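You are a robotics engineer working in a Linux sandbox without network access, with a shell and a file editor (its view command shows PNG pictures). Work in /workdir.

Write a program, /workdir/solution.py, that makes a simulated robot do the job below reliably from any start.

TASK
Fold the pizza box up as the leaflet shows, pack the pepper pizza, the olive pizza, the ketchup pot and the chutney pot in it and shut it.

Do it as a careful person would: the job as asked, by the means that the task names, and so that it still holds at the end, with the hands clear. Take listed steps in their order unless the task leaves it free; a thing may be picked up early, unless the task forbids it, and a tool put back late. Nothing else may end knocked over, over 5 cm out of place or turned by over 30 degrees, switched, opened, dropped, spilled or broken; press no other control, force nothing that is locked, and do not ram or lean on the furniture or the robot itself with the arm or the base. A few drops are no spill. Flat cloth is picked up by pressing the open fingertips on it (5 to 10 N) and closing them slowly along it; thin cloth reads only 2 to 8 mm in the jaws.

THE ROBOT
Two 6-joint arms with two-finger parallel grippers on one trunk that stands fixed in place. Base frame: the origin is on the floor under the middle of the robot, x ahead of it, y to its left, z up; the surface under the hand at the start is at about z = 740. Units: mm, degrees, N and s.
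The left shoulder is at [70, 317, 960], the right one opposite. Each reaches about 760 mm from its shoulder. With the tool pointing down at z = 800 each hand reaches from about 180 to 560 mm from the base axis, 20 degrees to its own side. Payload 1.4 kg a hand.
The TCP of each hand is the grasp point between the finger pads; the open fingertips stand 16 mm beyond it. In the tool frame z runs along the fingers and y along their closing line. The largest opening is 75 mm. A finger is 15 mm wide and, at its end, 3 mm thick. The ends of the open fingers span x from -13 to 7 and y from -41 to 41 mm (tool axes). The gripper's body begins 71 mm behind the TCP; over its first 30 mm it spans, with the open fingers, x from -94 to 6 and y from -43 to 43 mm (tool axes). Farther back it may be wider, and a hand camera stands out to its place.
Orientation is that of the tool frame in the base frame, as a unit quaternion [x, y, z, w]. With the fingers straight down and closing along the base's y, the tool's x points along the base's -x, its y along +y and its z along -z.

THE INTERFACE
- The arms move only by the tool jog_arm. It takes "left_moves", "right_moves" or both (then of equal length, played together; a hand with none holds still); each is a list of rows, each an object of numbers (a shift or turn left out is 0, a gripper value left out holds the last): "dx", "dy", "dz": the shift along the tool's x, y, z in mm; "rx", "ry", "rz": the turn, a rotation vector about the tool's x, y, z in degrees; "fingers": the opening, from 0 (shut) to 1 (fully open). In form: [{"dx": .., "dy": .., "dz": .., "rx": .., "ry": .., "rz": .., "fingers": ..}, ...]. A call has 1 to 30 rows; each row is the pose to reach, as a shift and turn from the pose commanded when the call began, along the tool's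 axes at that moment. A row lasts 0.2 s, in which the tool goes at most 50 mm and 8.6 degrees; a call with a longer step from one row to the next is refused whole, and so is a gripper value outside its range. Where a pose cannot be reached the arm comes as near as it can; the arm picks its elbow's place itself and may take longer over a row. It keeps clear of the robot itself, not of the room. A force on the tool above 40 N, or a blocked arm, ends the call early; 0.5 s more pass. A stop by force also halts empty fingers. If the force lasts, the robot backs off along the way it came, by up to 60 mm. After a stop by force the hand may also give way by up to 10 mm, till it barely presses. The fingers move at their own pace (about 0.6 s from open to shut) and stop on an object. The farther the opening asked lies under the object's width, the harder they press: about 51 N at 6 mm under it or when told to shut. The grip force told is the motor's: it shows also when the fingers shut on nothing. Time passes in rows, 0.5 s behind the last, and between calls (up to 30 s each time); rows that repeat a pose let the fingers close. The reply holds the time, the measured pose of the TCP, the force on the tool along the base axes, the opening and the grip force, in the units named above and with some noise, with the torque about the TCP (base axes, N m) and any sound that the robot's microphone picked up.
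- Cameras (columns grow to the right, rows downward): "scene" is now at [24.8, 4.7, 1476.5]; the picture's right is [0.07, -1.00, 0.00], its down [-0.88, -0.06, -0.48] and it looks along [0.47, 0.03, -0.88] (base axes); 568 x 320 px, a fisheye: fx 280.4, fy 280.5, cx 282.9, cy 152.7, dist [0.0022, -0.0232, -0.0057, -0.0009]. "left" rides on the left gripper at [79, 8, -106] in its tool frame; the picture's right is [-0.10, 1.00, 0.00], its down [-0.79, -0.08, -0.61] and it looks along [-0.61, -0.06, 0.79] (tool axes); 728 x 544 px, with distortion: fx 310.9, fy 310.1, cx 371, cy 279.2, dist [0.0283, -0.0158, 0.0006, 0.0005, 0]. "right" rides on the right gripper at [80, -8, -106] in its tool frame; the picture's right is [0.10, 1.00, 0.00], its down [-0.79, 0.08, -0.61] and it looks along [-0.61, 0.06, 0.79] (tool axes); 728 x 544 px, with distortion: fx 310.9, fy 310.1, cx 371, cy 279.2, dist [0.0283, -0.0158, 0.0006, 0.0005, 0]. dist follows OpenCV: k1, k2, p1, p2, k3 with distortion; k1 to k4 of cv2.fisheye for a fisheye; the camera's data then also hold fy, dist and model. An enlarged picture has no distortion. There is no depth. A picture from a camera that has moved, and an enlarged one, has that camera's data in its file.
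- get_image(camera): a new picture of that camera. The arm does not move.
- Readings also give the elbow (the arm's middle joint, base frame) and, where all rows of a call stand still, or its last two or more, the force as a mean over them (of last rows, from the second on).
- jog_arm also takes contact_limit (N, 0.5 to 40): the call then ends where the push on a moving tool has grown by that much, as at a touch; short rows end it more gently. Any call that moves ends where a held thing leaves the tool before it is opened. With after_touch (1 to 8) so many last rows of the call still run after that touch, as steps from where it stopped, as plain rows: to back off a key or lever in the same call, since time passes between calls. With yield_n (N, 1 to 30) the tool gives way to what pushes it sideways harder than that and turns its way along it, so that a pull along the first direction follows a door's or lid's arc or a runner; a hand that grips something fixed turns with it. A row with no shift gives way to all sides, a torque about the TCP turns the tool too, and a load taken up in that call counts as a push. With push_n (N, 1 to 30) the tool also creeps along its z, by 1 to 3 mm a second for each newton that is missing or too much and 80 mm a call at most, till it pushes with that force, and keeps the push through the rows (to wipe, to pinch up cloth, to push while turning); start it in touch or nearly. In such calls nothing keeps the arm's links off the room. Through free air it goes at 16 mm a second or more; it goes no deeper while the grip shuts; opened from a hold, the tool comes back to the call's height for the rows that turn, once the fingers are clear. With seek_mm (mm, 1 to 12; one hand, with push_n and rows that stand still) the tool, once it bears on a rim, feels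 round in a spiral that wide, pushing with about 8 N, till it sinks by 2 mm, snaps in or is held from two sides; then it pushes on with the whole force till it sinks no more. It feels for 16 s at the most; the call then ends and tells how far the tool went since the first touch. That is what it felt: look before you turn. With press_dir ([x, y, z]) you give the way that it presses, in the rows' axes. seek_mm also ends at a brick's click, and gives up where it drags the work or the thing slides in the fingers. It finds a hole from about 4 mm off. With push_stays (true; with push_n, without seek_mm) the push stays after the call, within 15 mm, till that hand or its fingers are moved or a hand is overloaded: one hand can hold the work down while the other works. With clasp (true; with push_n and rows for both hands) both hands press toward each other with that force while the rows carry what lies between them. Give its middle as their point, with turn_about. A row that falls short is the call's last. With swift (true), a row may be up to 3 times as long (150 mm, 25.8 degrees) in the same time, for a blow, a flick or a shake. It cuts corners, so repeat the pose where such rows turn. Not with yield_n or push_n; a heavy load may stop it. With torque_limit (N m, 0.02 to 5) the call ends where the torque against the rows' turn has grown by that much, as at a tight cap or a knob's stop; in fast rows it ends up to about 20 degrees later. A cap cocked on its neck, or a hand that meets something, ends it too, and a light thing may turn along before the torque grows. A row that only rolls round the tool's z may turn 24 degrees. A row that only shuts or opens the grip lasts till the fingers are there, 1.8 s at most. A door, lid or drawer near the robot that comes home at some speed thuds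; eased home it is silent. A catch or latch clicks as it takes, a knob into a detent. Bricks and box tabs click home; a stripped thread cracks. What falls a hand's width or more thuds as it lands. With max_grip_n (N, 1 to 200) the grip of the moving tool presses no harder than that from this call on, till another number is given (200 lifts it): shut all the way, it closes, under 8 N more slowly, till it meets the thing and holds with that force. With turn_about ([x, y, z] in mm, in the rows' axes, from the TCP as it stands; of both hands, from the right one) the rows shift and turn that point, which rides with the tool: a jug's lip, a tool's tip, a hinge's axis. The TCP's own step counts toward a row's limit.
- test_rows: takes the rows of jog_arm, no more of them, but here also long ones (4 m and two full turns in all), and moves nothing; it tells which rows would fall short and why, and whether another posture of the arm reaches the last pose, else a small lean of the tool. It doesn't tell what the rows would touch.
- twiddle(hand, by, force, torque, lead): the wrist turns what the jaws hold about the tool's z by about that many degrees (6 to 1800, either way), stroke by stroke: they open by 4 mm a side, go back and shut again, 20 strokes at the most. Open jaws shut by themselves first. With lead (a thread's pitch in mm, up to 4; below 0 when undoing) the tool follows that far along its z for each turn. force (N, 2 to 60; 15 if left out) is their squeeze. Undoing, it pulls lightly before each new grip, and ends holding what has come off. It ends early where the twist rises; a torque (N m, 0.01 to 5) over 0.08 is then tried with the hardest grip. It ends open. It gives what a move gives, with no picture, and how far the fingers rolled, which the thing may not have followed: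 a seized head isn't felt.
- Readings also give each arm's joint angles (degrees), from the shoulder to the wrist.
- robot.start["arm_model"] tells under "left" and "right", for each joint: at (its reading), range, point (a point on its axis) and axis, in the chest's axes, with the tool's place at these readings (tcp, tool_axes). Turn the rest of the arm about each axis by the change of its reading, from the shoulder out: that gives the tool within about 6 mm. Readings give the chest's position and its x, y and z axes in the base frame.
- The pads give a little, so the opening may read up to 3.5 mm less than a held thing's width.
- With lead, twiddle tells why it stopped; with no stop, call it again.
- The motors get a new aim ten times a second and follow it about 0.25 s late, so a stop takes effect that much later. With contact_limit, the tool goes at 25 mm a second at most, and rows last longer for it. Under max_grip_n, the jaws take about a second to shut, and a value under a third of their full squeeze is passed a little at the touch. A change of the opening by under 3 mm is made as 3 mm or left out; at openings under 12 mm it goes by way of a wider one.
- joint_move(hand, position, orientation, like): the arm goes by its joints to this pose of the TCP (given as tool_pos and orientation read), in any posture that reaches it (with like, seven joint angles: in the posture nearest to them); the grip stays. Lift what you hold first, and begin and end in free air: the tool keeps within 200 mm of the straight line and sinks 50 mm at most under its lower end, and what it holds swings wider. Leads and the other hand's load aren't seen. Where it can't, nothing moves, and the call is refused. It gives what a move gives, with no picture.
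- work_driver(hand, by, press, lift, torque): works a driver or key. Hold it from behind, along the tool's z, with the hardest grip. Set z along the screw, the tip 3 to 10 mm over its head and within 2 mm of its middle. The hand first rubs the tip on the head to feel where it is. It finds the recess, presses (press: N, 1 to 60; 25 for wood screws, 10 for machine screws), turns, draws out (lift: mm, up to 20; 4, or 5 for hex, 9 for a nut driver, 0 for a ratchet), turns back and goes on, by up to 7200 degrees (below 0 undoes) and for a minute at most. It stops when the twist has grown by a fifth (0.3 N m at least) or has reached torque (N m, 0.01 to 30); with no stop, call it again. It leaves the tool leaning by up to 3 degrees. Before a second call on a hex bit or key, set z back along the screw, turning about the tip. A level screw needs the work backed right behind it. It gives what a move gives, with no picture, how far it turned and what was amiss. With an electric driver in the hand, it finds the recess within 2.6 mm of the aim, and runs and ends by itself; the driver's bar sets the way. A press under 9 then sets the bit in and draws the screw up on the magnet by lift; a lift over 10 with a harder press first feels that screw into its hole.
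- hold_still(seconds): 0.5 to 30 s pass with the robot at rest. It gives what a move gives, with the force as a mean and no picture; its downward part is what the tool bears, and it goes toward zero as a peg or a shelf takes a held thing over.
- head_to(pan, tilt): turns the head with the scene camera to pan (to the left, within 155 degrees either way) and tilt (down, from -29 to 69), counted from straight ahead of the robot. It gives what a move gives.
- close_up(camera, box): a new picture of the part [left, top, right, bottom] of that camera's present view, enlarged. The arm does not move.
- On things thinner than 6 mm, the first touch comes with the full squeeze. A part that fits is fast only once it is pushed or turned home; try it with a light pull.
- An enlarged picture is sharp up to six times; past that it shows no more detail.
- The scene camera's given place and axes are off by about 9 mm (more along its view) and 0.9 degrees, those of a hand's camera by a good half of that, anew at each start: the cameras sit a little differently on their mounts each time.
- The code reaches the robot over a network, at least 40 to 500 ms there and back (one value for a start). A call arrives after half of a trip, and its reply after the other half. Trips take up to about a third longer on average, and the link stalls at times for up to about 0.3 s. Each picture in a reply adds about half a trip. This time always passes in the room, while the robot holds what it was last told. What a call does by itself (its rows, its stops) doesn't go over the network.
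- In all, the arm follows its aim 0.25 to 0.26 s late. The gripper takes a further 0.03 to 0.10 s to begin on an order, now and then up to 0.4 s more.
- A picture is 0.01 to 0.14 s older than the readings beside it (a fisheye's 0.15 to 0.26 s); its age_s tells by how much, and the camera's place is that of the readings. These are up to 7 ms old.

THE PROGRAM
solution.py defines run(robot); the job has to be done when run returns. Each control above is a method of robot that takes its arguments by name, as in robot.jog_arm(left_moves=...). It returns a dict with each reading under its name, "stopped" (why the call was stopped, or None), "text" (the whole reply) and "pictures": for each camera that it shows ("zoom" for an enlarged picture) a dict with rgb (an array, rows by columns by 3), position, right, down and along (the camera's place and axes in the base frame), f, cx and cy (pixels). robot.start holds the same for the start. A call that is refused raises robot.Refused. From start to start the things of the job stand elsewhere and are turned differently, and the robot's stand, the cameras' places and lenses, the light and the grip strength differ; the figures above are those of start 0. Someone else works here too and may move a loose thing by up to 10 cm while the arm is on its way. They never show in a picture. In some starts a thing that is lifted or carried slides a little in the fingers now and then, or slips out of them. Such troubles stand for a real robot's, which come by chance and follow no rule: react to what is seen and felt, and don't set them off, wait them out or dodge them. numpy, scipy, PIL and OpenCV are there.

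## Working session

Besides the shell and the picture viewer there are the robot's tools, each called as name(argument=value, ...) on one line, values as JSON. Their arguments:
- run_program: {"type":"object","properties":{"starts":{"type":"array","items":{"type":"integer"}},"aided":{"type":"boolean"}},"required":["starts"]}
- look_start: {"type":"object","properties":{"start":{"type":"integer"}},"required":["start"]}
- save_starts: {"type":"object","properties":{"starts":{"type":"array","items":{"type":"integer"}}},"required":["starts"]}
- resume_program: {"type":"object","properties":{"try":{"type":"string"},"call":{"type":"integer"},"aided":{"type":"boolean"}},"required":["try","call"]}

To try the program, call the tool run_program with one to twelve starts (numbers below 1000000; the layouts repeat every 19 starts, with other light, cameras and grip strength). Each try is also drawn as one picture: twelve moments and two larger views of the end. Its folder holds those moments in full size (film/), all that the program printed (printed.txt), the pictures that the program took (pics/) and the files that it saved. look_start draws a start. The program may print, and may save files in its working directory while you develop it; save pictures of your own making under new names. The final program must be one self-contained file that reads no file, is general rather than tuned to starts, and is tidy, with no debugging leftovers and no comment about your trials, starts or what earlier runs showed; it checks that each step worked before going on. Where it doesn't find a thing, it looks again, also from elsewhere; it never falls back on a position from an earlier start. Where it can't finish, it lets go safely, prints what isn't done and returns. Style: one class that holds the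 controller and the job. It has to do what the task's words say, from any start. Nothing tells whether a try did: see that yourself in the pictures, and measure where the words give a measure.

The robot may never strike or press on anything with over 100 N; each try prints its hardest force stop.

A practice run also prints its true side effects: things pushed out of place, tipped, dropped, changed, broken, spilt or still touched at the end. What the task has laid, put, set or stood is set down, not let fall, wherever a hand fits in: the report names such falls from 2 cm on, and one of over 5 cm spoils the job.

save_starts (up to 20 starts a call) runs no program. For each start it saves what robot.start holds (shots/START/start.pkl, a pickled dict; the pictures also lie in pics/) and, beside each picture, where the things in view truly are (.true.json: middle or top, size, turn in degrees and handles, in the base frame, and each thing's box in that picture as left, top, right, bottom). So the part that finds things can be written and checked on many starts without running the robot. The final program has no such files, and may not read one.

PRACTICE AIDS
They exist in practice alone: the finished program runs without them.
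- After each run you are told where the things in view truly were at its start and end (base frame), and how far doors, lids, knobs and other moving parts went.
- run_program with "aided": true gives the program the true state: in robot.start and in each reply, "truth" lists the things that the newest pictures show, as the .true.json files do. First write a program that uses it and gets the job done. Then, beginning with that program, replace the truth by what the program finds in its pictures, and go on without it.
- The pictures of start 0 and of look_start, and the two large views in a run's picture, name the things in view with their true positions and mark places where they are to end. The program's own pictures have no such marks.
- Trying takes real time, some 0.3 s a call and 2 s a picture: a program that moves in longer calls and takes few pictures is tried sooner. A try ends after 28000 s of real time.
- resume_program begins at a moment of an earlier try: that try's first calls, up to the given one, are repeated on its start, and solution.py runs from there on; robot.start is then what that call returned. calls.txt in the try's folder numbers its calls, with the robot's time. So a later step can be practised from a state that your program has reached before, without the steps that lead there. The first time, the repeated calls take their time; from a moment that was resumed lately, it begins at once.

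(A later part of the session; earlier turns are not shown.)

```bash
cd /workdir; tmp/g 086_start82 40 470 '' 165 | grep -v -E 'thing|tray seen' | awk 'NR>22' | head -90
```

```text
112 squeeze20 a3 dip0 d19 h3 t-2 w69 r [-86.9 61.4 1.6] F [3 -1.1 22 ] w 63.7 g 16.5 box[335 -291 179]
113 to 21 t10 w63 r [-84.1 61.5 2.2] F [-3.5 -0.6 18.4] w 62.9 g 15.5 LS=19 box[335 -291 179]
114 STOPPED  6 (right hand): the force on the tool passed its limit [([-3.1, 1.4, 5.4], ([-116 , 61.8, 14.5]))]
114 TROUBLE Trouble('the arm was stopped:  6 (right hand): the force on the tool passed its limit at 40 N (the readings are from after the stop)')
120 fit 11 scene 11.0 [0.3 -0.2 -0.5 -0 ] {'LS': 1} {} 91
120 LOOKED fold the left side LS=9 box[333 -291 179] SEEN LS10
120 plan fold the left side 0.0 r{'lean': 0, 'flip': -1} box [331.1 -290.1 179.6]
122 fit 12 right 11.0 [1.3 1.2 -0.7 -1.1] {'LS': 1} {} 89
127 squeeze18 a10 dip0 d19 h8 t-2 w69 r [-86.2 61 1.5] F [2.5 1.3 25.8] w 65.9 g 14.9 box[334 -291 179]
128 to 23 t7 w65 r [-85 62.8 2 ] F [-2.5 0.6 22.7] w 64.8 g 14.4 LS=22 box[334 -291 179]
129 to 38 t18 w63 r [-81.6 62.1 0.6] F [-2 -0.7 20.9] w 62.1 g 8.3 LS=36 box[334 -291 179]
130 to 54 t30 w59 r [-83.3 62.4 0.6] F [-6.6 -1.6 11.7] w 53.2 g 3.2 LS=45 box[328 -291 179]
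131 to 60 t34 w58 r [-83.4 62.4 -0.2] F [-4.2 -0.7 18.4] w 50.5 g 2.9 LS=47 box[326 -291 179]
133 rest r [-84.8 64 26.2] F [-0.5 0.1 -5.8] w 75.1 g 0.0 LS=21 box[322 -291 179]
134 fit 13 right 11.0 [2.4 -0.4 -0.7 -0.6] {'LS': 0} {} 83
137 place fold the left side 3.23 2.93 [294.7 -215.5 179.4] box [322.1 -290.5 179.4]
137 slide fold the left side 1.0 8 r{'spot': [-40.0, -40.0, 3.0]} box [322.1 -290.5 179.4]
139 fit 14 right 11.0 [0 1.6 -0.6 -0.5] {'LS': -1} {} 82
144 slid r [-48.7 -36.9 2.4] F [-9 7.4 21.3] w 75.1 g 0.0 box[315 -233 -180]
147 fit 15 scene 11.0 [0.5 -0.5 -0.1 0 ] {'LS': -1} {} 89
147 plan fold the left side 2.02 r{'back': 18, 'lean': 13, 'flip': -1} l{'spot': [15.0, -62.0, 3.0]} box [311.1 -231.8 181 ]
150 fit 16 left 11.0 [0.9 -1 -0.2 0.1] {'LS': 1} {} 84
160 hold l [14.8 -66 -0 ] F [1.3 0.8 21 ] w 0.0 g 43.1 box[314 -232 -180]
162 fit 17 right 11.0 [0.2 3.1 -0.1 1.1] {'LS': 0} {} 83
166 swing 21 r [-140.8 -0 7 ] F [-8.7 0.5 -1.7] w 40.5 g 2.4 LS=25 box[314 -232 -180]
167 swing 35 r [-130.3 -0.7 20.4] F [-11.4 1.2 -3 ] w 40.5 g 3.1 LS=44 box[314 -232 -180]
168 swing 70 r [-112.2 0.5 35.6] F [-12.6 0.9 -8.3] w 40.5 g 2.9 LS=72 box[314 -232 -180]
169 swing 130 r [-78.9 1.6 30.2] F [-8.1 0.1 -0.3] w 40.2 g 1.9 LS=132 box[313 -232 -180]
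170 swing 140 r [-71.5 2.2 24.3] F [-6.2 -1.1 10.5] w 40.5 g 2.4 LFE=-10 LS=140 LBE=-10 box[313 -232 -180]
171 swing 157 r [-68.2 1.9 19.2] F [-3.4 -1.1 20.9] w 40.0 g 0.1 LFE=-32 LS=149 LBE=-32 box[313 -232 -180]
172 dwell z20 r [-67.2 2.1 15 ] F [-3.6 -0 12.7] w 40.2 g 0.6 LFE=-73 LS=159 LBE=-73 box[313 -232 -180]
173 rest r [-111.9 0.5 82.8] F [-1.7 0.2 -4.3] w 40.0 g 0.1 LFE=-41 LS=95 LBE=-41 box[313 -232 -180]
174 fit 18 right 11.0 [0.1 2.3 -0.1 -0.5] {'LS': 0, 'LFE': 5, 'LBE': 2} {} 80
178 fit 19 scene 11.0 [0.9 -0.5 -0.4 -0 ] {'LS': 1, 'LFE': -1, 'LBE': 1} {} 89
178 LOOKED fold the left side LFE=-41 LS=95 LBE=-41 box[313 -232 -180] SEEN LS95 LFE-42 LBE-40
178 place fold the right side inf 1.56 [377 -227.9 164.8] box [310.6 -231.8 180.7]
178 slide fold the right side 0.0 8 r{'spot': [-98.8, -55.0, 30.8], 'side': 'left'} box [310.6 -231.8 180.7]
181 fit 20 right 11.0 [2.1 -0.3 -0.5 -0.2] {} {} 85
188 slid r [-99.9 -55.7 31.1] F [-3.1 -2.8 3.2] w 2.4 g 23.6 box[379 -230 165]
192 fit 21 scene 11.0 [1.2 -1 -0.5 -0 ] {} {} 90
192 plan fold the right side 0.04 r{'lean': 0, 'flip': -1} box [376.8 -229.1 165.5]
195 fit 22 right 11.0 [1.7 -0.7 -0.4 -0.2] {'RS': -1} {} 91
203 squeeze20 a-1 dip0 d19 h-0 t-2 w69 r [90.1 -56.1 2.4] F [-0.9 -1.3 22.2] w 64.8 g 13.1 box[378 -229 165]
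204 to 16 t10 w64 r [91 -56.5 3.3] F [6.3 0.6 17.7] w 61.6 g 8.9 RS=16 box[378 -229 165]
205 to 30 t20 w63 r [92.3 -56 4 ] F [4.8 0.7 18.4] w 55.9 g 0.0 RS=5 box[378 -229 165]
206 rest r [92 -55.8 28.1] F [-4.6 -3.5 -3.4] w 75.1 g 0.0 box[378 -229 165]
207 fit 23 right 11.0 [-1.1 0.2 -0.3 0.1] {'RS': 1} {} 91
217 squeeze20 a5 dip0 d19 h5 t-2 w69 r [91.2 -59 2.5] F [1.6 1.1 23.8] w 62.4 g 9.3 box[375 -228 165]
218 to 23 t10 w61 r [92.6 -59.4 3.1] F [2.9 1.5 20.7] w 58.1 g 15.7 RS=17 box[376 -228 165]
219 to 38 t21 w59 r [94 -59.5 3.8] F [4.2 2.9 19.4] w 52.4 g 0.1 RS=5 box[376 -228 165]
220 rest r [94.3 -61.5 27.9] F [-4.5 -2.8 -3.7] w 74.8 g 0.1 box[376 -228 165]
221 fit 24 right 11.0 [-0.7 0.9 -0.1 -0.3] {'RS': 2} {} 81
229 squeeze19 a7 dip0 d19 h6 t-2 w69 r [88.8 -56.3 2.2] F [1.3 1.8 25.1] w 63.7 g 16.7 box[374 -227 165]
230 to 25 t10 w62 r [87.1 -56.5 3.6] F [5 1 19.7] w 62.4 g 8.3 RS=24 box[374 -227 165]
231 to 40 t21 w60 r [88.2 -56 3.9] F [5.1 1.9 19.8] w 58.6 g 8.0 RS=38 box[374 -227 165]
232 to 57 t33 w57 r [90.8 -56.3 4.7] F [9.5 1.3 11.5] w 49.4 g 3.2 RS=40 box[379 -229 164]
233 to 58 t34 w56 r [91.1 -56.1 4.3] F [6.3 0.3 17.5] w 49.4 g 2.4 box[379 -229 164]
235 rest r [91.9 -55.5 27.5] F [-0.8 -0.9 -4 ] w 75.1 g 0.1 RS=17 box[379 -229 164]
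236 fit 25 right 11.0 [-2.6 -0 -0.2 -0 ] {'RS': 1} {} 78
239 place fold the right side inf 3.33 [415.1 -235.5 147.6] box [373 -227.1 164.9]
239 slide fold the right side 0.0 8 r{'spot': [-98.7, -55.0, 30.8], 'side': 'left'} box [373 -227.1 164.9]
241 fit 26 right 11.0 [1 -1.8 -0.4 -0 ] {'RS': 1} {} 84
248 slid r [-99.3 -55.4 31 ] F [-8.2 -7.3 1.5] w 2.4 g 24.2 box[417 -237 147]
252 fit 27 scene 11.0 [0.9 -2 -0.1 -0 ] {'RS': 0} {} 88
254 plan fold the right side 0.75 l{'back': 32, 'lean': 26, 'flip': -1} r{'spot': [-15.0, 62.0, 3.0]} box [414.6 -236.4 148 ]
257 fit 30 right 11.0 [-0.1 -2.3 0.1 -0.8] {'RS': 0} {} 82
266 hold r [-11.8 62.4 1.8] F [-1.5 -0.8 21.5] w 0.0 g 43.0 box[417 -237 147]
269 fit 31 left 11.0 [1.1 -2.2 0.5 0.1] {'RS': 0} {} 82
273 swing 17 l [142.4 -50 10.5] F [5.8 -0.2 2.9] w 39.7 g 1.7 RS=24 box[417 -237 147]
274 swing 31 l [130.4 -48.6 24.2] F [6.1 -1.4 -6.8] w 40.0 g 2.7 RS=42 box[417 -238 147]
275 swing 70 l [111.1 -51.4 41 ] F [11.1 -1.2 -3.3] w 40.2 g 3.3 RS=72 box[418 -237 147] tilt1
276 swing 130 l [67 -56.4 33.5] F [7.3 -1 3.3] w 39.7 g 0.1 RS=47 box[418 -237 146]
277 swing 140 l [67.5 -76.5 4.9] F [6.5 -0.3 2.5] w 39.7 g 0.0 box[418 -237 146]
278 swing 157 l [70 -73.5 -1.6] F [10.3 -5.5 16.7] w 39.4 g 0.1 box[418 -237 146]
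279 dwell z21 l [69.8 -73.2 -1.5] F [7.4 -4.7 16.2] w 39.4 g 0.0 box[418 -238 146]
280 rest l [106.3 -49.9 85.8] F [-1 -0.5 -4.7] w 39.7 g 0.2 box[418 -238 146]
281 MISS 32 left 11.0 [0.9 -3.7 0.2 0.3] {'RS': 1, 'RFE': -26, 'RBE': -26} {'RFE': (0, -26), 'RBE': (0, -26)} 62
285 fit 33 scene 11.0 [1.6 -1.4 -0.2 -0 ] {'RS': 1, 'RFE': 23, 'RBE': -3} {} 82
287 LOOKED fold the right side LFE=-40 LS=95 RS=47 LBE=-41 box[418 -238 146] SEEN RS48 LS96 LFE-42 LBE-41
287 plan fold the right side 0.2 l{'back': 32, 'lean': 13, 'flip': -1} r{'spot': [-15.0, 62.0, 3.0]} box [416.4 -236.7 146.9]
290 fit 36 right 11.0 [0.1 -1.9 -0 -1.7] {'RS': 2} {} 82
296 hold r [-11.7 63.2 2.1] F [-1.7 -1.7 20 ] w 0.0 g 15.1 box[418 -238 146]
299 fit 37 left 11.0 [1.8 -1.2 0.7 0.5] {'RS': 1} {} 73
303 swing 48 l [128.3 -48.8 31.2] F [1.5 0.4 1.8] w 41.6 g 0.2 RS=53 box[418 -238 146]
304 swing 62 l [106.1 -48.4 47.2] F [11.1 -2.4 0.7] w 41.9 g 1.9 RS=85 box[418 -238 146]
305 swing 70 l [88.8 -45.1 61.4] F [6.8 -2 3.5] w 41.6 g 0.1 RS=47 box[418 -238 146]
306 swing 130 l [67.3 -54.1 34.8] F [8.4 -2.2 2.4] w 41.6 g 0.2 box[418 -238 146]
307 swing 140 l [72.4 -71.7 10.2] F [9 -1.7 2.3] w 41.6 g 0.0 box[418 -238 146]
308 swing 157 l [78.7 -70.9 -1.5] F [10.7 -5.1 15.3] w 41.3 g 0.0 box[418 -238 146]
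309 dwell z20 l [78.6 -70.5 -1.5] F [7.1 -2.7 15.3] w 41.3 g 0.1 box[417 -238 146]
```

```bash
cd /workdir; tmp/g 086_start82 310 470 '\] (plan|swing (5|6|7|13)|place)' 140 | cut -c1-130; echo; for r in runs/08[2356]_start*; do grep -h -E '\] (plan fold the (left|right) side .*back|swing (70|130) )' $r/log.txt | sed -E "s/.*plan fold the (.).* side [0-9.inf]+ (.)\{'back': ([0-9]+), 'lean': ([-0-9]+), 'flip': ([-0-9]+).*/|\1\2 b\3 l\4 f\5/; s/.*swing ([0-9]+) . tip \[ *([-0-9.]+) +[-0-9.]+ +([-0-9.]+) *\].*/z\3/" | tr '\n' ' ' | awk -v r=$r 'NF{print substr(r,6),$0}'; done | cut -c1-190
```

```text
317 plan fold the right side 0.19 l{'back': 32, 'lean': 13, 'flip': -1} r{'spot': [-15.0, 62.0, 3.0]} box [415.5 -237 146.7]
335 swing 61 l [106 -49.5 47.5] F [10.8 -3.1 0.6] w 41.9 g 1.6 RS=86 box[417 -238 146]
336 swing 70 l [88.2 -46.4 61.5] F [7.5 -2 2.9] w 41.6 g 0.1 RS=47 box[417 -238 146]
337 swing 130 l [68.1 -55.8 34.3] F [8 -2.7 1.6] w 41.6 g 0.0 box[417 -238 146]
348 plan fold the right side 0.19 l{'back': 32, 'lean': 13, 'flip': -1} r{'spot': [-15.0, 62.0, 3.0]} box [414.9 -237.1 146.5]
364 swing 62 l [107.8 -50.7 45.4] F [9.6 -1.3 0.8] w 41.9 g 1.2 RS=82 box[416 -238 146]
365 swing 70 l [88.8 -47.3 59.8] F [6.1 -0.9 2.2] w 41.6 g 0.0 RS=48 box[416 -238 146]
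366 swing 130 l [68.8 -55.1 34.4] F [8.1 -1.8 2.9] w 41.6 g 0.0 box[416 -238 146]
377 plan fold the right side 0.19 l{'back': 32, 'lean': 13, 'flip': -1} r{'spot': [-15.0, 62.0, 3.0]} box [414.4 -237.2 146.3]
394 swing 62 l [106.9 -49.6 46.5] F [10.8 -2.5 0.7] w 41.9 g 1.1 RS=84 box[416 -238 146]
395 swing 70 l [88.7 -46 61.4] F [5.6 -2.9 1.8] w 41.6 g 0.1 RS=47 box[416 -238 146]
396 swing 130 l [68.4 -54.3 33.8] F [8 -2.4 2 ] w 41.6 g 0.0 box[416 -238 146]
407 plan fold the right side 0.19 l{'back': 32, 'lean': 13, 'flip': -1} r{'spot': [-15.0, 62.0, 3.0]} box [414.1 -237.3 146.1]
424 swing 62 l [106.4 -48.5 48.1] F [11.2 -3.5 1 ] w 40.2 g 1.3 RS=85 box[415 -238 145]
425 swing 70 l [88.4 -44.8 62 ] F [6.2 -1.6 2.2] w 40.0 g 0.1 RS=47 box[415 -238 145]
426 swing 130 l [68.6 -53.4 36 ] F [4.6 -1.6 2.3] w 40.0 g 0.0 box[415 -238 145]
437 plan fold the right side 0.19 l{'back': 32, 'lean': 13, 'flip': -1} r{'spot': [-15.0, 62.0, 3.0]} box [413.3 -237.3 145.9]
454 swing 61 l [108.2 -49.5 45.8] F [9.6 -2.6 1.7] w 40.0 g 1.5 RS=83 box[415 -238 145]
455 swing 70 l [89.2 -45.7 61.1] F [6.3 -2 2.3] w 39.7 g 0.1 RS=48 box[415 -238 145]
456 swing 130 l [68.5 -54.6 34.3] F [8 -1.8 1.9] w 39.7 g 0.1 box[415 -238 145]

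082_start38 |ll b18 l13 f1 |ll b18 l-26 f-1 |ll b18 l26 f1 z43.6 z30. |ll b18 l13 f1 |ll b18 l-26 f-1 z36.5 z31.3 |rr b18 l13 f1 z39.8 z32.5 
082_start40 |rr b18 l-13 f-1 z41.8 z35.7 |ll b32 l-26 f-1 z34.1 z29.9 
082_start41 |rl b32 l13 f-1 z39.9 z34.5 |lr b18 l0 f1 z36.1 z31.4 
082_start42 |lr b32 l0 f1 z36.9 z32.4 |rl b32 l26 f-1 z36.6 z31.8 
082_start44 |lr b18 l0 f-1 z33.5 z27.6 |rl b18 l13 f-1 z42. z32.5 
082_start45 |rl b32 l0 f-1 z37.1 z30.8 |lr b18 l13 f-1 z38.3 z31.4 
082_start48 |lr b18 l13 f-1 z40. z32.7 |rr b32 l26 f1 z40.6 z36.3 
082_start50 |lr b32 l-13 f1 z40. z33.4 |rl b32 l26 f-1 z37.4 z33. 
082_start52 |lr b18 l26 f-1 z38.1 z31.1 |rl b32 l-13 f1 z38.3 z31. 
082_start53 |rl b32 l26 f-1 z38.3 z33.8 |lr b18 l0 f1 z37.2 z33.1 
082_start55 |rl b32 l-26 f1 z40.4 z32. |lr b18 l26 f-1 z37.4 z30. 
085_start48 |lr b18 l13 f-1 z40.3 z33.1 |lr b18 l13 f-1 z36.1 |lr b18 l13 f-1 z34.1 |rr b32 l26 f1 z38.2 z33.5 
085_start50 |lr b32 l-13 f1 z37.1 z31.2 |rl b32 l26 f-1 z37.4 z32.9 
085_start53 |rl b32 l26 f-1 z40.2 z35.5 |lr b18 l0 f1 z37.9 z32.5 
085_start55 |rl b32 l-26 f1 z40. z31.6 |lr b18 l26 f-1 z37.4 z31. 
085_start58 |lr b32 l26 f-1 z34.6 z28.1 |rl b18 l26 f-1 z46.4 z39. 
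085_start62 |rl b32 l26 f-1 z39.4 z36.4 |lr b18 l-13 f1 z34.9 z30. 
085_start65 |lr b32 l-13 f1 z39.8 z34.7 |rl b32 l0 f-1 z37.8 z33.3 
085_start66 |lr b32 l-13 f1 z36.8 z31.7 |rl b32 l0 f-1 z37. z33.3 
085_start68 |lr b18 l0 f1 z39.1 z34.4 |rl b32 l26 f-1 z38.9 z34.2 
085_start70 |rl b18 l26 f-1 z39.2 z31.6 |lr b18 l-13 f1 z37.1 z31.1 
085_start73 |rl b32 l13 f-1 z43.4 z38.2 |lr b32 l-13 f1 z38.1 z32.7 
085_start75 |rl b32 l0 f-1 z41.2 z36.7 |lr b32 l-13 f1 z36.9 z32. 
086_start76 |ll b18 l-13 f-1 z35.4 z29.7 |rr b32 l0 f1 z34.9 z30.6 
086_start78 |rr b18 l-13 f-1 z42.3 z36. |ll b18 l-26 f-1 z33.6 z27.8 
086_start81 |rl b32 l26 f-1 z40.8 z35.3 |lr b18 l-13 f1 z35.4 z29.2 
086_start82 |lr b18 l13 f-1 z35.6 z30.2 |rl b32 l26 f-1 z41. z33.5 |rl b32 l13 f-1 z61.4 z34.8 |rl b32 l13 f-1 z61.5 z34.3 |rl b32 l13 f-1 z59.8 z34.4 |rl b32 l13 f-1 z61.4 z33.8 |rl b32 l13
086_start83 |rl b32 l-26 f1 z36. |rl b32 l-26 f1 z36.7 |rl b32 l-26 f1 z33. |rl b32 l-13 f1 z36.4 |rl b32 l-13 f1 z41.8 |lr b18 l26 f-1 z39.4 z31.1 
086_start85 |lr b18 l0 f1 z34.8 z30. |rl b18 l26 f-1 z43.7 z36.7 
086_start90 |lr b18 l26 f-1 z42.7 z35.1 |rl b32 l0 f-1 z40.5 z34.6 
```

```bash
cd /workdir; tmp/g 086_start83 40 330 '\] (plan|swing|dwell|rest l|LOOKED)' 150 | sed -E 's/ w [0-9.]+ g [0-9.]+//; s/ box.*//' | cut -c1-110 | head -64;
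```

```text
41 LOOKED find the blank
78 plan fold the right side 0.51 r{'lean': 13, 'flip': 1}
96 plan fold the right side 0.37 r{'lean': 13, 'flip': 1}
153 LOOKED fold the right side RS=65
170 plan fold the right side 0.84 l{'back': 32, 'lean': -26, 'flip': 1} r{'spot': [-15.0, 62.0, 3.0]}
187 swing 66 l [115.8 -48.7 41.9] F [8.5 -5.4 1.2] RS=70
188 swing 80 l [96.3 -48.6 51.6] F [7.5 -4 1.7] RS=97
189 swing 86 l [88.5 -47.6 56.3] F [9 -4.7 3.2] RS=105
190 swing 130 l [69.7 -54.8 36 ] F [8.1 -5.8 1.8] RS=65
191 swing 140 l [77.3 -70.8 12.5] F [8.3 -5.5 2.6]
192 swing 157 l [78.4 -72.2 4.4] F [6 -1.7 19.3] RS=60
193 dwell z21 l [78.1 -72.2 4.3] F [6.9 -1.9 19.7]
194 rest l [106.6 -47.9 85.5] F [-0 0.1 -5.4]
201 LOOKED fold the right side RS=60
201 plan fold the right side 0.84 l{'back': 32, 'lean': -26, 'flip': 1} r{'spot': [-15.0, 62.0, 3.0]}
223 swing 57 l [121.1 -47 40.3] F [2.1 0.2 2.3] RS=68
224 swing 71 l [102.2 -46 52.5] F [9.5 -5.7 1.4] RS=95
225 swing 77 l [91.1 -44.2 60.3] F [6.4 -4.5 1 ] RS=82
226 swing 130 l [69.6 -53.2 36.7] F [8.8 -5.2 1.4] RS=65
227 swing 140 l [77.4 -69 13.1] F [8.3 -4.8 2 ]
228 swing 157 l [79.1 -71.7 5.1] F [6.1 -1.3 17.6]
229 dwell z21 l [79.1 -71.6 5 ] F [6.1 -2.2 18 ]
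230 rest l [106.5 -46.3 87.3] F [-3.9 2.7 -3.6]
237 LOOKED fold the right side RS=64
237 plan fold the right side 0.84 l{'back': 32, 'lean': -26, 'flip': 1} r{'spot': [-15.0, 62.0, 3.0]}
260 swing 61 l [123.1 -51 38.5] F [7.5 -5.4 2.4]
261 swing 75 l [102.6 -48.9 50.6] F [7 -2.3 0.2] RS=96
262 swing 81 l [100.7 -49.2 50.6] F [10.6 -4 2.1] RS=98
263 swing 130 l [75.4 -57.2 33 ] F [7.5 -5 2.6] RS=65
264 swing 140 l [82.7 -72.9 10.7] F [8 -5.3 2.3]
265 swing 157 l [84.6 -74.5 4 ] F [12 -6.1 21.1] RS=62
266 dwell z21 l [84.4 -74.4 4 ] F [9.1 -4.5 21.2]
267 rest l [111 -51.1 83.1] F [-2.6 2.2 -4.3]
274 LOOKED fold the right side RS=61
274 plan fold the right side 0.35 l{'back': 32, 'lean': -13, 'flip': 1} r{'spot': [-15.0, 62.0, 3.0]}
292 swing 61 l [119.3 -48.8 39.7] F [5.3 -3.3 2.4] RS=66
293 swing 75 l [99.9 -47.4 50.9] F [8 -5.2 0.9] RS=94
294 swing 81 l [96.1 -47.5 51.1] F [10.1 -6.3 1.2] RS=99
295 swing 130 l [69.4 -50.9 36.4] F [8.5 -6.2 1.9] RS=65
296 swing 140 l [72.5 -59.6 16.9] F [8.4 -6.6 2.5]
297 swing 157 l [75.8 -61.2 5.7] F [5.5 -2.4 10.7] RS=63
298 dwell z20 l [75.7 -61.4 5.5] F [8 -2.5 11.3]
299 rest l [106.5 -47 84.1] F [-2.3 1 -4.2]
307 LOOKED fold the right side RS=63
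307 plan fold the right side 0.43 l{'back': 32, 'lean': -13, 'flip': 1} r{'spot': [-15.0, 62.0, 3.0]}
327 swing 66 l [116.4 -47.2 41.2] F [4 -3 2] RS=67
328 swing 80 l [98.5 -45.9 49.8] F [7.8 -5.4 0.6] RS=92
329 swing 86 l [93.7 -45.9 50.1] F [10.4 -7.1 2 ] RS=99
330 swing 130 l [65.4 -43.1 41.8] F [8.7 -3.5 5.9] RS=134
```

```bash
cd /workdir; grep -n -E 'SAVED' runs/086_start78/log.txt | sed -E 's/.*SAVED //; s/ call.*//' | tail -22 | tr '\n' ' '; echo; tmp/g 086_start78 0 2000 '\] (packing|tray (pack|put)|drawn|rim|TROUBLE|slide|slid |tray seen (left|right)|plan pack|set |grasp)' 150 | tail -48 | cut -c1-140
```

```text
482_turn_in_the_left_back_ear 529_turn_in_the_right_back_ear 613_fold_the_flap 753_fold_the_left_wing 884_fold_the_left_wing 1048_fold_the_left_wing 1119_fold_the_left_wing 1245_fold_the_right_wing 1256_pack_the_pepper_pizza 1289_pack_the_pepper_pizza 1313_pack_the_olive_pizza 1352_pack_the_ketchup_pot 1377_pack_the_chutney_pot 1392_put_the_tray_back 1442_raise_the_back_wall 1461_shut_the_lid 1513_shut_the_lid 1567_shut_the_lid 1635_shut_the_lid 1699_shut_the_lid 1747_shut_the_lid 1798_shut_the_lid 
1248 tray seen left 0.1 [-2.3 2.7]
1248 TROUBLE Trouble('the tray is not where it was')
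1256 packing pack the pepper pizza inf 6.18 [369.6 -137.3 196 ] [436 90 77.3] box [369.6 -137.3 196 ]
1256 tray pack the pepper pizza 0.47 l{'spot': [73.0, -37.0, 8.7]} box [369.6 -137.3 196 ]
1259 tray seen left 0.13 [-1.1 10.1]
1263 rim 0.0 l [-282.9 -227 7 ] F [7.1 -3.6 0.7] w 2.3 g 34.1 box[362 -132 -163]
1264 drawn l [-191.9 -243.5 8 ] F [-6.7 3 -5.6] w 2.3 g 34.5 box[362 -132 -163]
1270 plan pack the pepper pizza 0.23 r{'spot': [-0.8, 0.0, 10.8], 'lean': -10} box [369.6 -137.3 196 ]
1276 grasp r [-39.5 -252.9 9.3] F [-1.8 -1.8 2.5] w 43.7 g 5.3 box[362 -132 -163]
1282 set r [-22.5 42.2 12.6] F [0.7 -0 1.9] w 43.7 g 5.4 box[362 -132 -163]
1289 plan pack the olive pizza 0.2 l{'spot': [2.0, -0.0, 11.0], 'lean': 0} box [369.6 -137.5 196 ]
1296 grasp l [-114.5 -209 9.5] F [3.2 -3 0.8] w 45.3 g 3.4 box[362 -132 -163]
1297 grasp l [-114.6 -208.9 9.5] F [2.7 -2.3 0.4] w 45.3 g 3.8 box[362 -132 -163]
1306 set l [-27 -30.2 16 ] F [1.7 -2.8 2.3] w 45.3 g 3.1 box[362 -132 -163]
1313 packing pack the ketchup pot 1.54 3.34 [414.6 -115.2 168.4] [438 84 74.7] box [369.9 -137.6 196 ]
1313 slide pack the ketchup pot 0.0 8 r{'spot': [101.6, 55.0, 30.9], 'side': 'right'} box [369.9 -137.6 196 ]
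1322 slid r [101.4 54.1 30.3] F [1.3 1.9 2.7] w 2.3 g 24.0 box[409 -105 171]
1331 plan pack the ketchup pot 0.7 l{'spot': [1.9, 1.1, 17.0], 'lean': -20} box [416.1 -111.3 170.2]
1338 grasp l [-60.4 -179.8 16.5] F [-8.4 3.5 3.6] w 45.3 g 7.5 box[409 -105 171]
1345 set l [59.3 40.3 18.4] F [-2.6 3.2 5 ] w 45.3 g 7.3 box[409 -105 171]
1352 plan pack the chutney pot 0.69 l{'spot': [2.2, 0.0, 17.0], 'lean': -20} box [416 -111.4 170.2]
1359 grasp l [-84.3 -228.7 16.5] F [-3.5 1.8 3.8] w 44.4 g 5.9 box[409 -105 171]
1360 grasp l [-84.3 -228.7 16.5] F [-3.5 1.5 3.4] w 44.4 g 6.0 box[409 -105 171]
1361 grasp l [-84.3 -228.7 16.5] F [-2.1 0.6 3.6] w 44.4 g 5.7 box[409 -105 171]
1362 grasp l [-84.4 -228.7 16.5] F [-3.1 0.8 2.7] w 44.4 g 6.2 box[409 -105 171]
1370 set l [58.3 -29.7 19.4] F [0.8 0.3 2.5] w 44.4 g 5.6 box[409 -105 171]
1377 tray put the tray back 0.0 l{'spot': [73.0, 61.0, 6.0]} box [416.1 -111.2 170.2]
1380 tray seen left 0.19 [-8.6 5.3]
1384 rim 0.0 l [70.1 -281.5 5.1] F [-1 1.7 2.6] w 2.5 g 34.2 box[409 -105 171]
1386 drawn l [-62.7 -360 8.4] F [10.5 -0 0.2] w 2.8 g 34.8 box[400 -109 172]
1456 TROUBLE Trouble('the box is not as it was')
1461 slide shut the lid 0.0 8 r{'spot': [101.6, 0.0, 30.9], 'side': 'right'} box [423.5 -91.5 169.3]
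1470 slid r [101.8 0.4 29.3] F [5.1 2.4 0.6] w 2.3 g 24.5 BW=43 LBE=86 box[376 -46 -158]
1502 TROUBLE Trouble('the arm was stopped:  4 (left hand): the arm was blocked (hand on something outside)')
1513 slide shut the lid 0.07 8 l{'spot': [-101.6, -55.0, 30.9], 'side': 'left'} box [384.9 -33.6 202.8]
1524 slid l [-101.9 -54.1 28.1] F [1.1 -5.3 -1.7] w 2.5 g 24.6 BW=49 L=44 box[378 -52 -145]
1557 TROUBLE Trouble('the arm was stopped:  6 (left hand): the force on the tool passed its limit at 44 N (the readings are from after the s
1567 slide shut the lid 0.07 8 l{'spot': [-101.6, -55.0, 30.9], 'side': 'left'} box [357.3 -11.5 216.9]
1583 slid l [-101.5 -56.4 26.8] F [-0.1 -11.8 14.3] w 2.5 g 24.5 BW=49 L=44 box[385 -91 -129]
1623 TROUBLE Trouble('the arm was stopped:  8 (left hand): the arm was blocked (hand on something outside)')
1635 slide shut the lid 0.07 8 l{'spot': [-101.6, -55.0, 30.9], 'side': 'left'} box [375.4 -82.9 232.8]
1645 slid l [-102.6 -53.9 30.4] F [6 -6.8 0.1] w 2.3 g 24.3 BW=48 L=43 box[378 -79 -163] tilt1
1688 TROUBLE Trouble('the arm was stopped:  4 (left hand): the arm was blocked (hand on something outside)')
1736 TROUBLE Trouble('the arm was stopped:  4 (left hand): the arm was blocked (hand on something outside)')
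1747 slide shut the lid 0.09 8 l{'spot': [101.6, 0.0, 30.9], 'side': 'right'} box [377.3 -12 200.4]
1760 slid l [100.6 0.6 33.6] F [3.6 -10.1 2.3] w 2.3 g 24.5 RS=89 RBE=86 BW=46 L=44 box[391 -152 -179]
1782 TROUBLE Trouble('the box is not as it was')
1790 TROUBLE Trouble('the arm was stopped: left hand out of reach: row 2 (row 2: joint 4 at its end; short by 17.0 mm and 2.0 degrees)')
```

View /workdir/runs/086_start78/film.png

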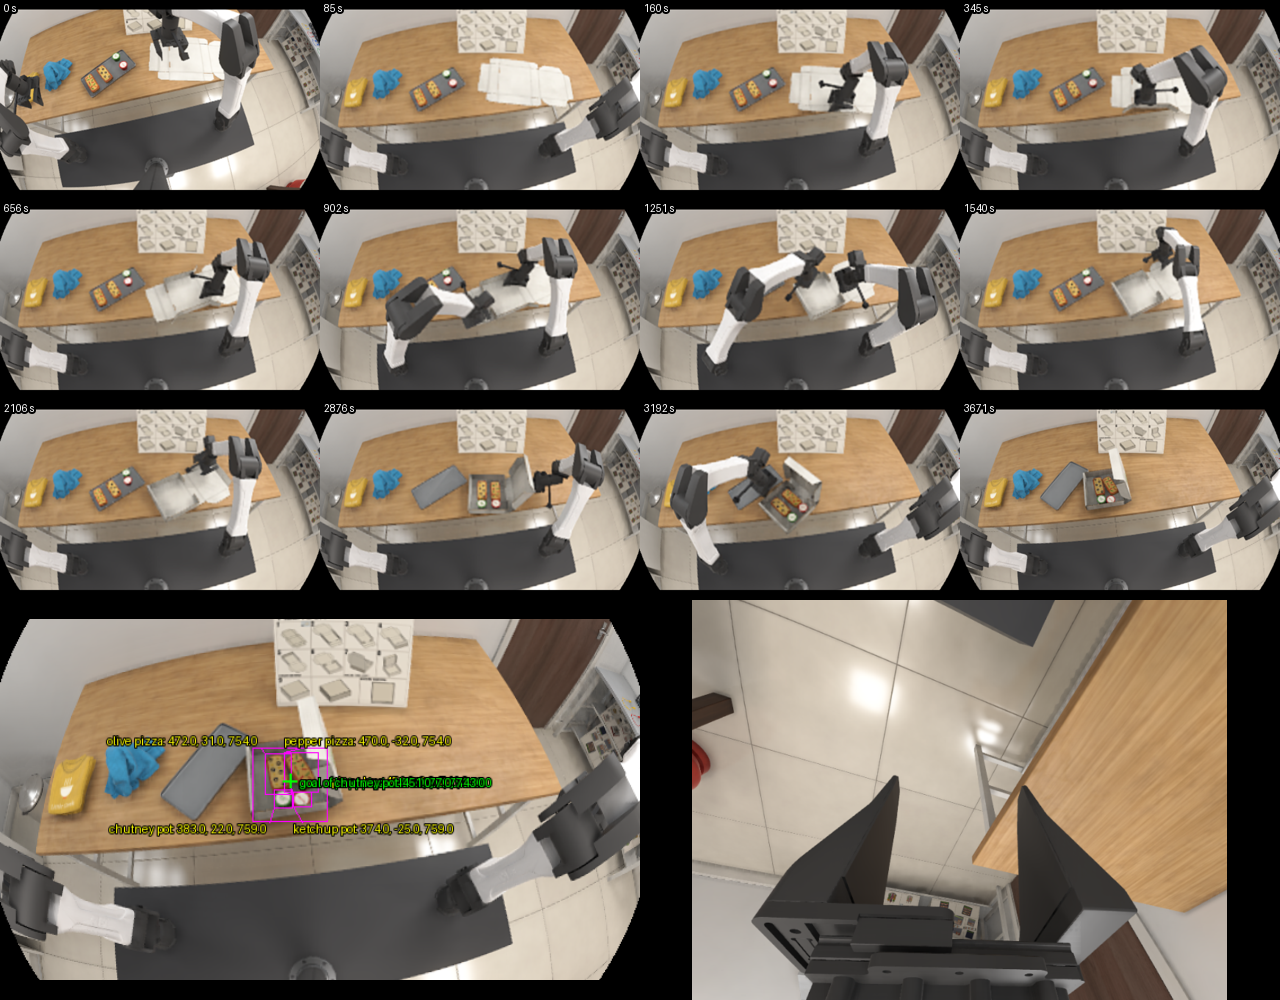

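```bash
cd /workdir; tmp/g 086_start78 1392 1560 '' 175 | grep -v -E 'thing|tray seen' | sed -E 's/ w [0-9.]+ g [0-9.]+//' | cut -c1-170 | head -75
```

```text
1392 LOOKED put the tray back RFE=90 RS=89 FW=90 WT=81 IW=98 RBE=85 LFE=90 LS=89 RW=96 F=57 LBE=84 LW=98 box[400 -109 172] SEEN FW90 WT84 IW96 F62 RS90 RFE90 RBE84 RW97 L
1392 plan raise the back wall 0.14 r{'x': 0, 'lean': -12, 'flip': 1, 'back': 44} l{'spot': [0.0, -93.2, 20.0], 'lean': -12, 'flip': -1} box [407.9 -114.4 171.5]
1395 fit 188 left 11.0 [1.9 0.2 0.2 -4.6] {} {} 73
1403 wall held l [0.6 -94.1 13.4] F [-3.3 3.8 -0.1] box[400 -109 172]
1406 fit 189 right 11.0 [-3.7 -3.1 0.7 -1.1] {} {} 69
1413 table r [0.2 343.4 2.7] F [3 3.3 11.7] box[400 -109 172]
1414 corner r [-0.3 332.6 3.4] F [3.5 10.1 8.3] F=61 box[402 -115 172]
1415 arc 3 r [-0.2 329.5 13.9] F [-3.9 10.2 -3.9] L=2 box[402 -111 172]
1416 arc 12 r [-0.1 324.4 49.4] F [-0.8 7.9 -2.4] L=7 box[402 -111 172]
1417 arc 40 r [-0.7 281.7 132.9] F [-3.6 7.9 -0.2] L=29 F=58 box[402 -111 172]
1418 arc 68 r [-2 203.3 182.8] F [-3.6 5.8 0 ] L=62 box[402 -111 172]
1420 down r [-2.9 289.8 120.9] F [5 -5.1 1.1] L=38 box[402 -111 172]
1421 off r [-3.1 334.1 49.2] F [4.3 -5.4 1.8] L=28 box[402 -111 172]
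1422 under r [-0.7 311.3 14.6] F [1.2 -0.1 2.5] box[402 -111 172]
1424 40 r [-3.2 276.5 88.3] F [-4.5 5.1 -2.8] L=37 box[402 -111 172]
1425 60 r [-0.8 222.8 125.9] F [-3.1 4 -3 ] L=52 box[402 -111 172]
1426 75 r [-0.4 179.4 106.9] F [-4.2 4.8 -1.3] BW=9 L=63 box[402 -111 172]
1427 low r [-0.3 168.3 27.1] F [1.1 1.6 2.6] BW=6 L=56 box[402 -111 172]
1429 crease r [-1.8 150.6 1.8] F [-0.6 9.1 5.7] box[402 -111 172]
1431 pushed r [0.5 144.1 3.3] F [0.5 8.5 -0.5] BW=8 L=59 box[404 -113 171]
1432 wall 16 r [0.7 140.1 18.5] F [-1.4 9.1 -6.1] BW=26 L=40 box[403 -113 171]
1433 wall 35 r [1.4 132.1 33.5] F [0.3 5.8 -4.4] BW=47 L=32 LBE=86 box[402 -116 171]
1434 wall 54 r [2.3 121.9 44.5] F [-5.5 6.5 -5.2] RBE=88 BW=71 LBE=88 box[400 -121 170]
1435 wall 90 r [0.3 104.9 44.2] F [-0.1 11.4 0.3] RBE=90 BW=90 L=24 LBE=90 box[401 -121 171]
1438 off r [-1.6 199.2 39.1] F [-1.4 2.1 -0.1] RBE=86 BW=44 L=31 LBE=86 box[403 -117 172]
1442 fit 190 scene 11.0 [-0.7 0.1 0.4 -0 ] {'BW': -1, 'L': 1} {} 82
1442 LOOKED raise the back wall RFE=90 RS=89 FW=90 WT=81 IW=98 RBE=86 BW=44 LFE=90 LS=89 RW=96 L=31 F=56 LBE=86 LW=98 box[403 -117 172] SEEN FW90 WT84 IW96 BW43 L32 F58 R
1442 place shut the lid 3.12 3.12 [410.5 -122.4 171.3] box [410.5 -122.4 171.4]
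1442 plan shut the lid 3.12 l{'x': 0, 'lean': -30, 'flip': 1, 'back': -46} r{'spot': [0.0, 107.0, 0.0], 'lean': 0, 'flip': 1} box [410.5 -122.4 171.4]
1446 MISS 191 left 11.0 [10.4 -2.2 2.2 -2.4] {'BW': -2, 'L': 1} {} 60
1446 fit 191 left 35 [7.3 -2.6 1.5 -0.4] {'BW': -1, 'L': 1} {} 63
1451 behind l [-1.5 204.2 200.7] F [-2 2.4 3.1] box[403 -117 172]
1452 120 l [-5.4 34.1 185.7] F [-6.5 6.2 0.1] BW=67 L=54 box[403 -117 172]
1453 145 l [-13.1 -10.9 174.2] F [-2.7 5.9 8.3] L=58 box[412 -84 170]
1454 160 l [-21.4 0.5 138.5] F [5.7 1 12.1] BW=71 F=60 LBE=104 box[416 -86 170]
1456 MISS 192 left 11.0 [-12.4 -23.5 2 0.6] {'L': -16, 'F': 0} {'L': (57, 41)} 19
1456 MISS 192 left 35 [-8.3 -0 1.1 -1.8] {'L': -21, 'F': 0} {'L': (57, 36)} 39
1456 TROUBLE Trouble('the box is not as it was')
1461 MISS 193 scene 11.0 [-7.9 -32.1 0 -0.1] {'BW': 4, 'L': -11, 'F': -7} {'L': (32, 21)} 51
1461 fit 193 scene 30 [-1.2 0.1 0.4 -0 ] {'BW': -16, 'L': 1, 'F': 1} {} 82
1461 fit 193 scene 11.0 [-1.2 0.2 0.4 -0 ] {'BW': -16, 'L': 1, 'F': 1} {} 82
1461 LOOKED shut the lid RFE=90 RS=89 FW=90 WT=81 IW=98 RBE=86 BW=75 LFE=90 LS=90 RW=96 L=32 F=58 LBE=88 LW=97 box[416 -86 170] SEEN FW90 WT84 IW96 BW42 L34 F59 RS90 RFE9
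1461 place shut the lid inf 4.88 [381.4 -46.4 202.3] box [423.5 -91.5 169.3]
1461 slide shut the lid 0.0 8 r{'spot': [101.6, 0.0, 30.9], 'side': 'right'} box [423.5 -91.5 169.3]
1465 fit 194 right 11.0 [-0.2 1.1 0.2 -1.5] {} {} 53
1465 fit 194 right 35 [-0.1 1.5 0.2 -1.4] {} {} 53
1470 slid r [101.8 0.4 29.3] F [5.1 2.4 0.6] BW=43 LBE=86 box[376 -46 -158]
1475 fit 195 scene 11.0 [-0.1 -1.5 0.6 -0.1] {} {} 82
1475 plan shut the lid 1.35 l{'x': 0, 'lean': 10, 'flip': -1, 'back': -36} r{'spot': [0.0, 107.0, 0.0], 'lean': 0, 'flip': 1} box [385.4 -52.5 201.5]
1478 fit 196 left 11.0 [2.3 0.9 1 0.7] {'BW': 1, 'L': -1} {} 74
1481 behind l [0.7 199.6 195.3] F [-2.1 15.3 1.2] box[376 -46 -158]
1482 120 l [-1.6 33.4 188.2] F [-1.4 6.9 -0.6] BW=74 L=46 box[376 -46 -158]
1483 145 l [-0.6 -31.6 141.4] F [-0.5 5.6 -1.5] L=55 box[376 -46 -158]
1484 160 l [-0.2 -38.1 108.8] F [-0.3 -5.2 0.2] L=67 box[376 -46 -158]
1486 fit 197 left 11.0 [1.5 3.1 0.2 -1 ] {'L': 2, 'F': 1} {} 70
1494 hold r [0.3 107.5 -2.1] F [-3.8 2.1 20.9] RBE=90 BW=90 LBE=90 box[376 -46 -158]
1496 half l [-2.2 -1.3 93.4] F [2.3 -7.9 2 ] BW=86 L=75 F=90 box[378 -49 -158]
1497 in l [-1.6 12.9 93 ] F [-0.1 3 0.3] F=119 box[378 -49 -158]
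1499 down l [-3.6 23.7 84.9] F [0.1 2.4 1 ] F=128 box[378 -49 -158]
1500 eased l [-4.7 5.2 78.8] F [-0.8 -0.1 0.2] BW=90 L=72 box[375 -42 -158]
1510 KEY jog_arm left hand out of reach row 30 (row 30: joint 4 at its end; short by 15.0 mm and 8.0 degrees)
1513 MISS 198 scene 11.0 [0 -4.7 -0.1 -0.1] {'BW': -4, 'L': -10, 'F': 1} {'L': (48, 38)} 81
1513 LOOKED shut the lid RFE=90 RS=89 FW=90 WT=81 IW=98 RBE=88 BW=60 LFE=90 LS=90 RW=96 L=48 F=76 LBE=88 LW=97 box[375 -24 -156] SEEN FW90 WT84 IW96 BW56 L38 F77 RS90 RFE
1513 place shut the lid inf 4.19 [386 -57.8 214.3] box [384.9 -33.6 202.8]
1513 slide shut the lid 0.07 8 l{'spot': [-101.6, -55.0, 30.9], 'side': 'left'} box [384.9 -33.6 202.8]
1516 fit 199 left 11.0 [-1.9 0.7 -0.1 -2.8] {} {} 65
1524 slid l [-101.9 -54.1 28.1] F [1.1 -5.3 -1.7] BW=49 L=44 box[378 -52 -145]
1528 fit 200 scene 11.0 [0.2 -2.2 0.3 -0 ] {} {} 83
1528 plan shut the lid 1.62 l{'x': 0, 'lean': 0, 'flip': 1, 'back': -36} r{'spot': [0.0, 107.0, 0.0], 'lean': -20, 'flip': 1} box [387.6 -59.2 214.2]
1531 fit 201 left 11.0 [3.9 0.2 0.5 -1.6] {'BW': 5, 'L': -5} {} 73
1533 behind l [-0.3 139.2 206.9] F [-3.2 13.5 0.3] box[378 -52 -145]
1534 120 l [-1.5 34.1 185.8] F [-2.1 8.5 -0.8] L=55 box[378 -52 -145]
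1535 145 l [-1 -16.8 157.5] F [-0.2 6.4 2.8] L=58 box[353 -17 -142]
1536 160 l [-1.9 -3.9 124.9] F [-1.7 -1 8.8] BW=72 box[353 -17 -142]
1538 MISS 202 left 11.0 [11.2 -16.6 -0.5 -0.5] {'L': -9, 'F': 2} {} 27
```

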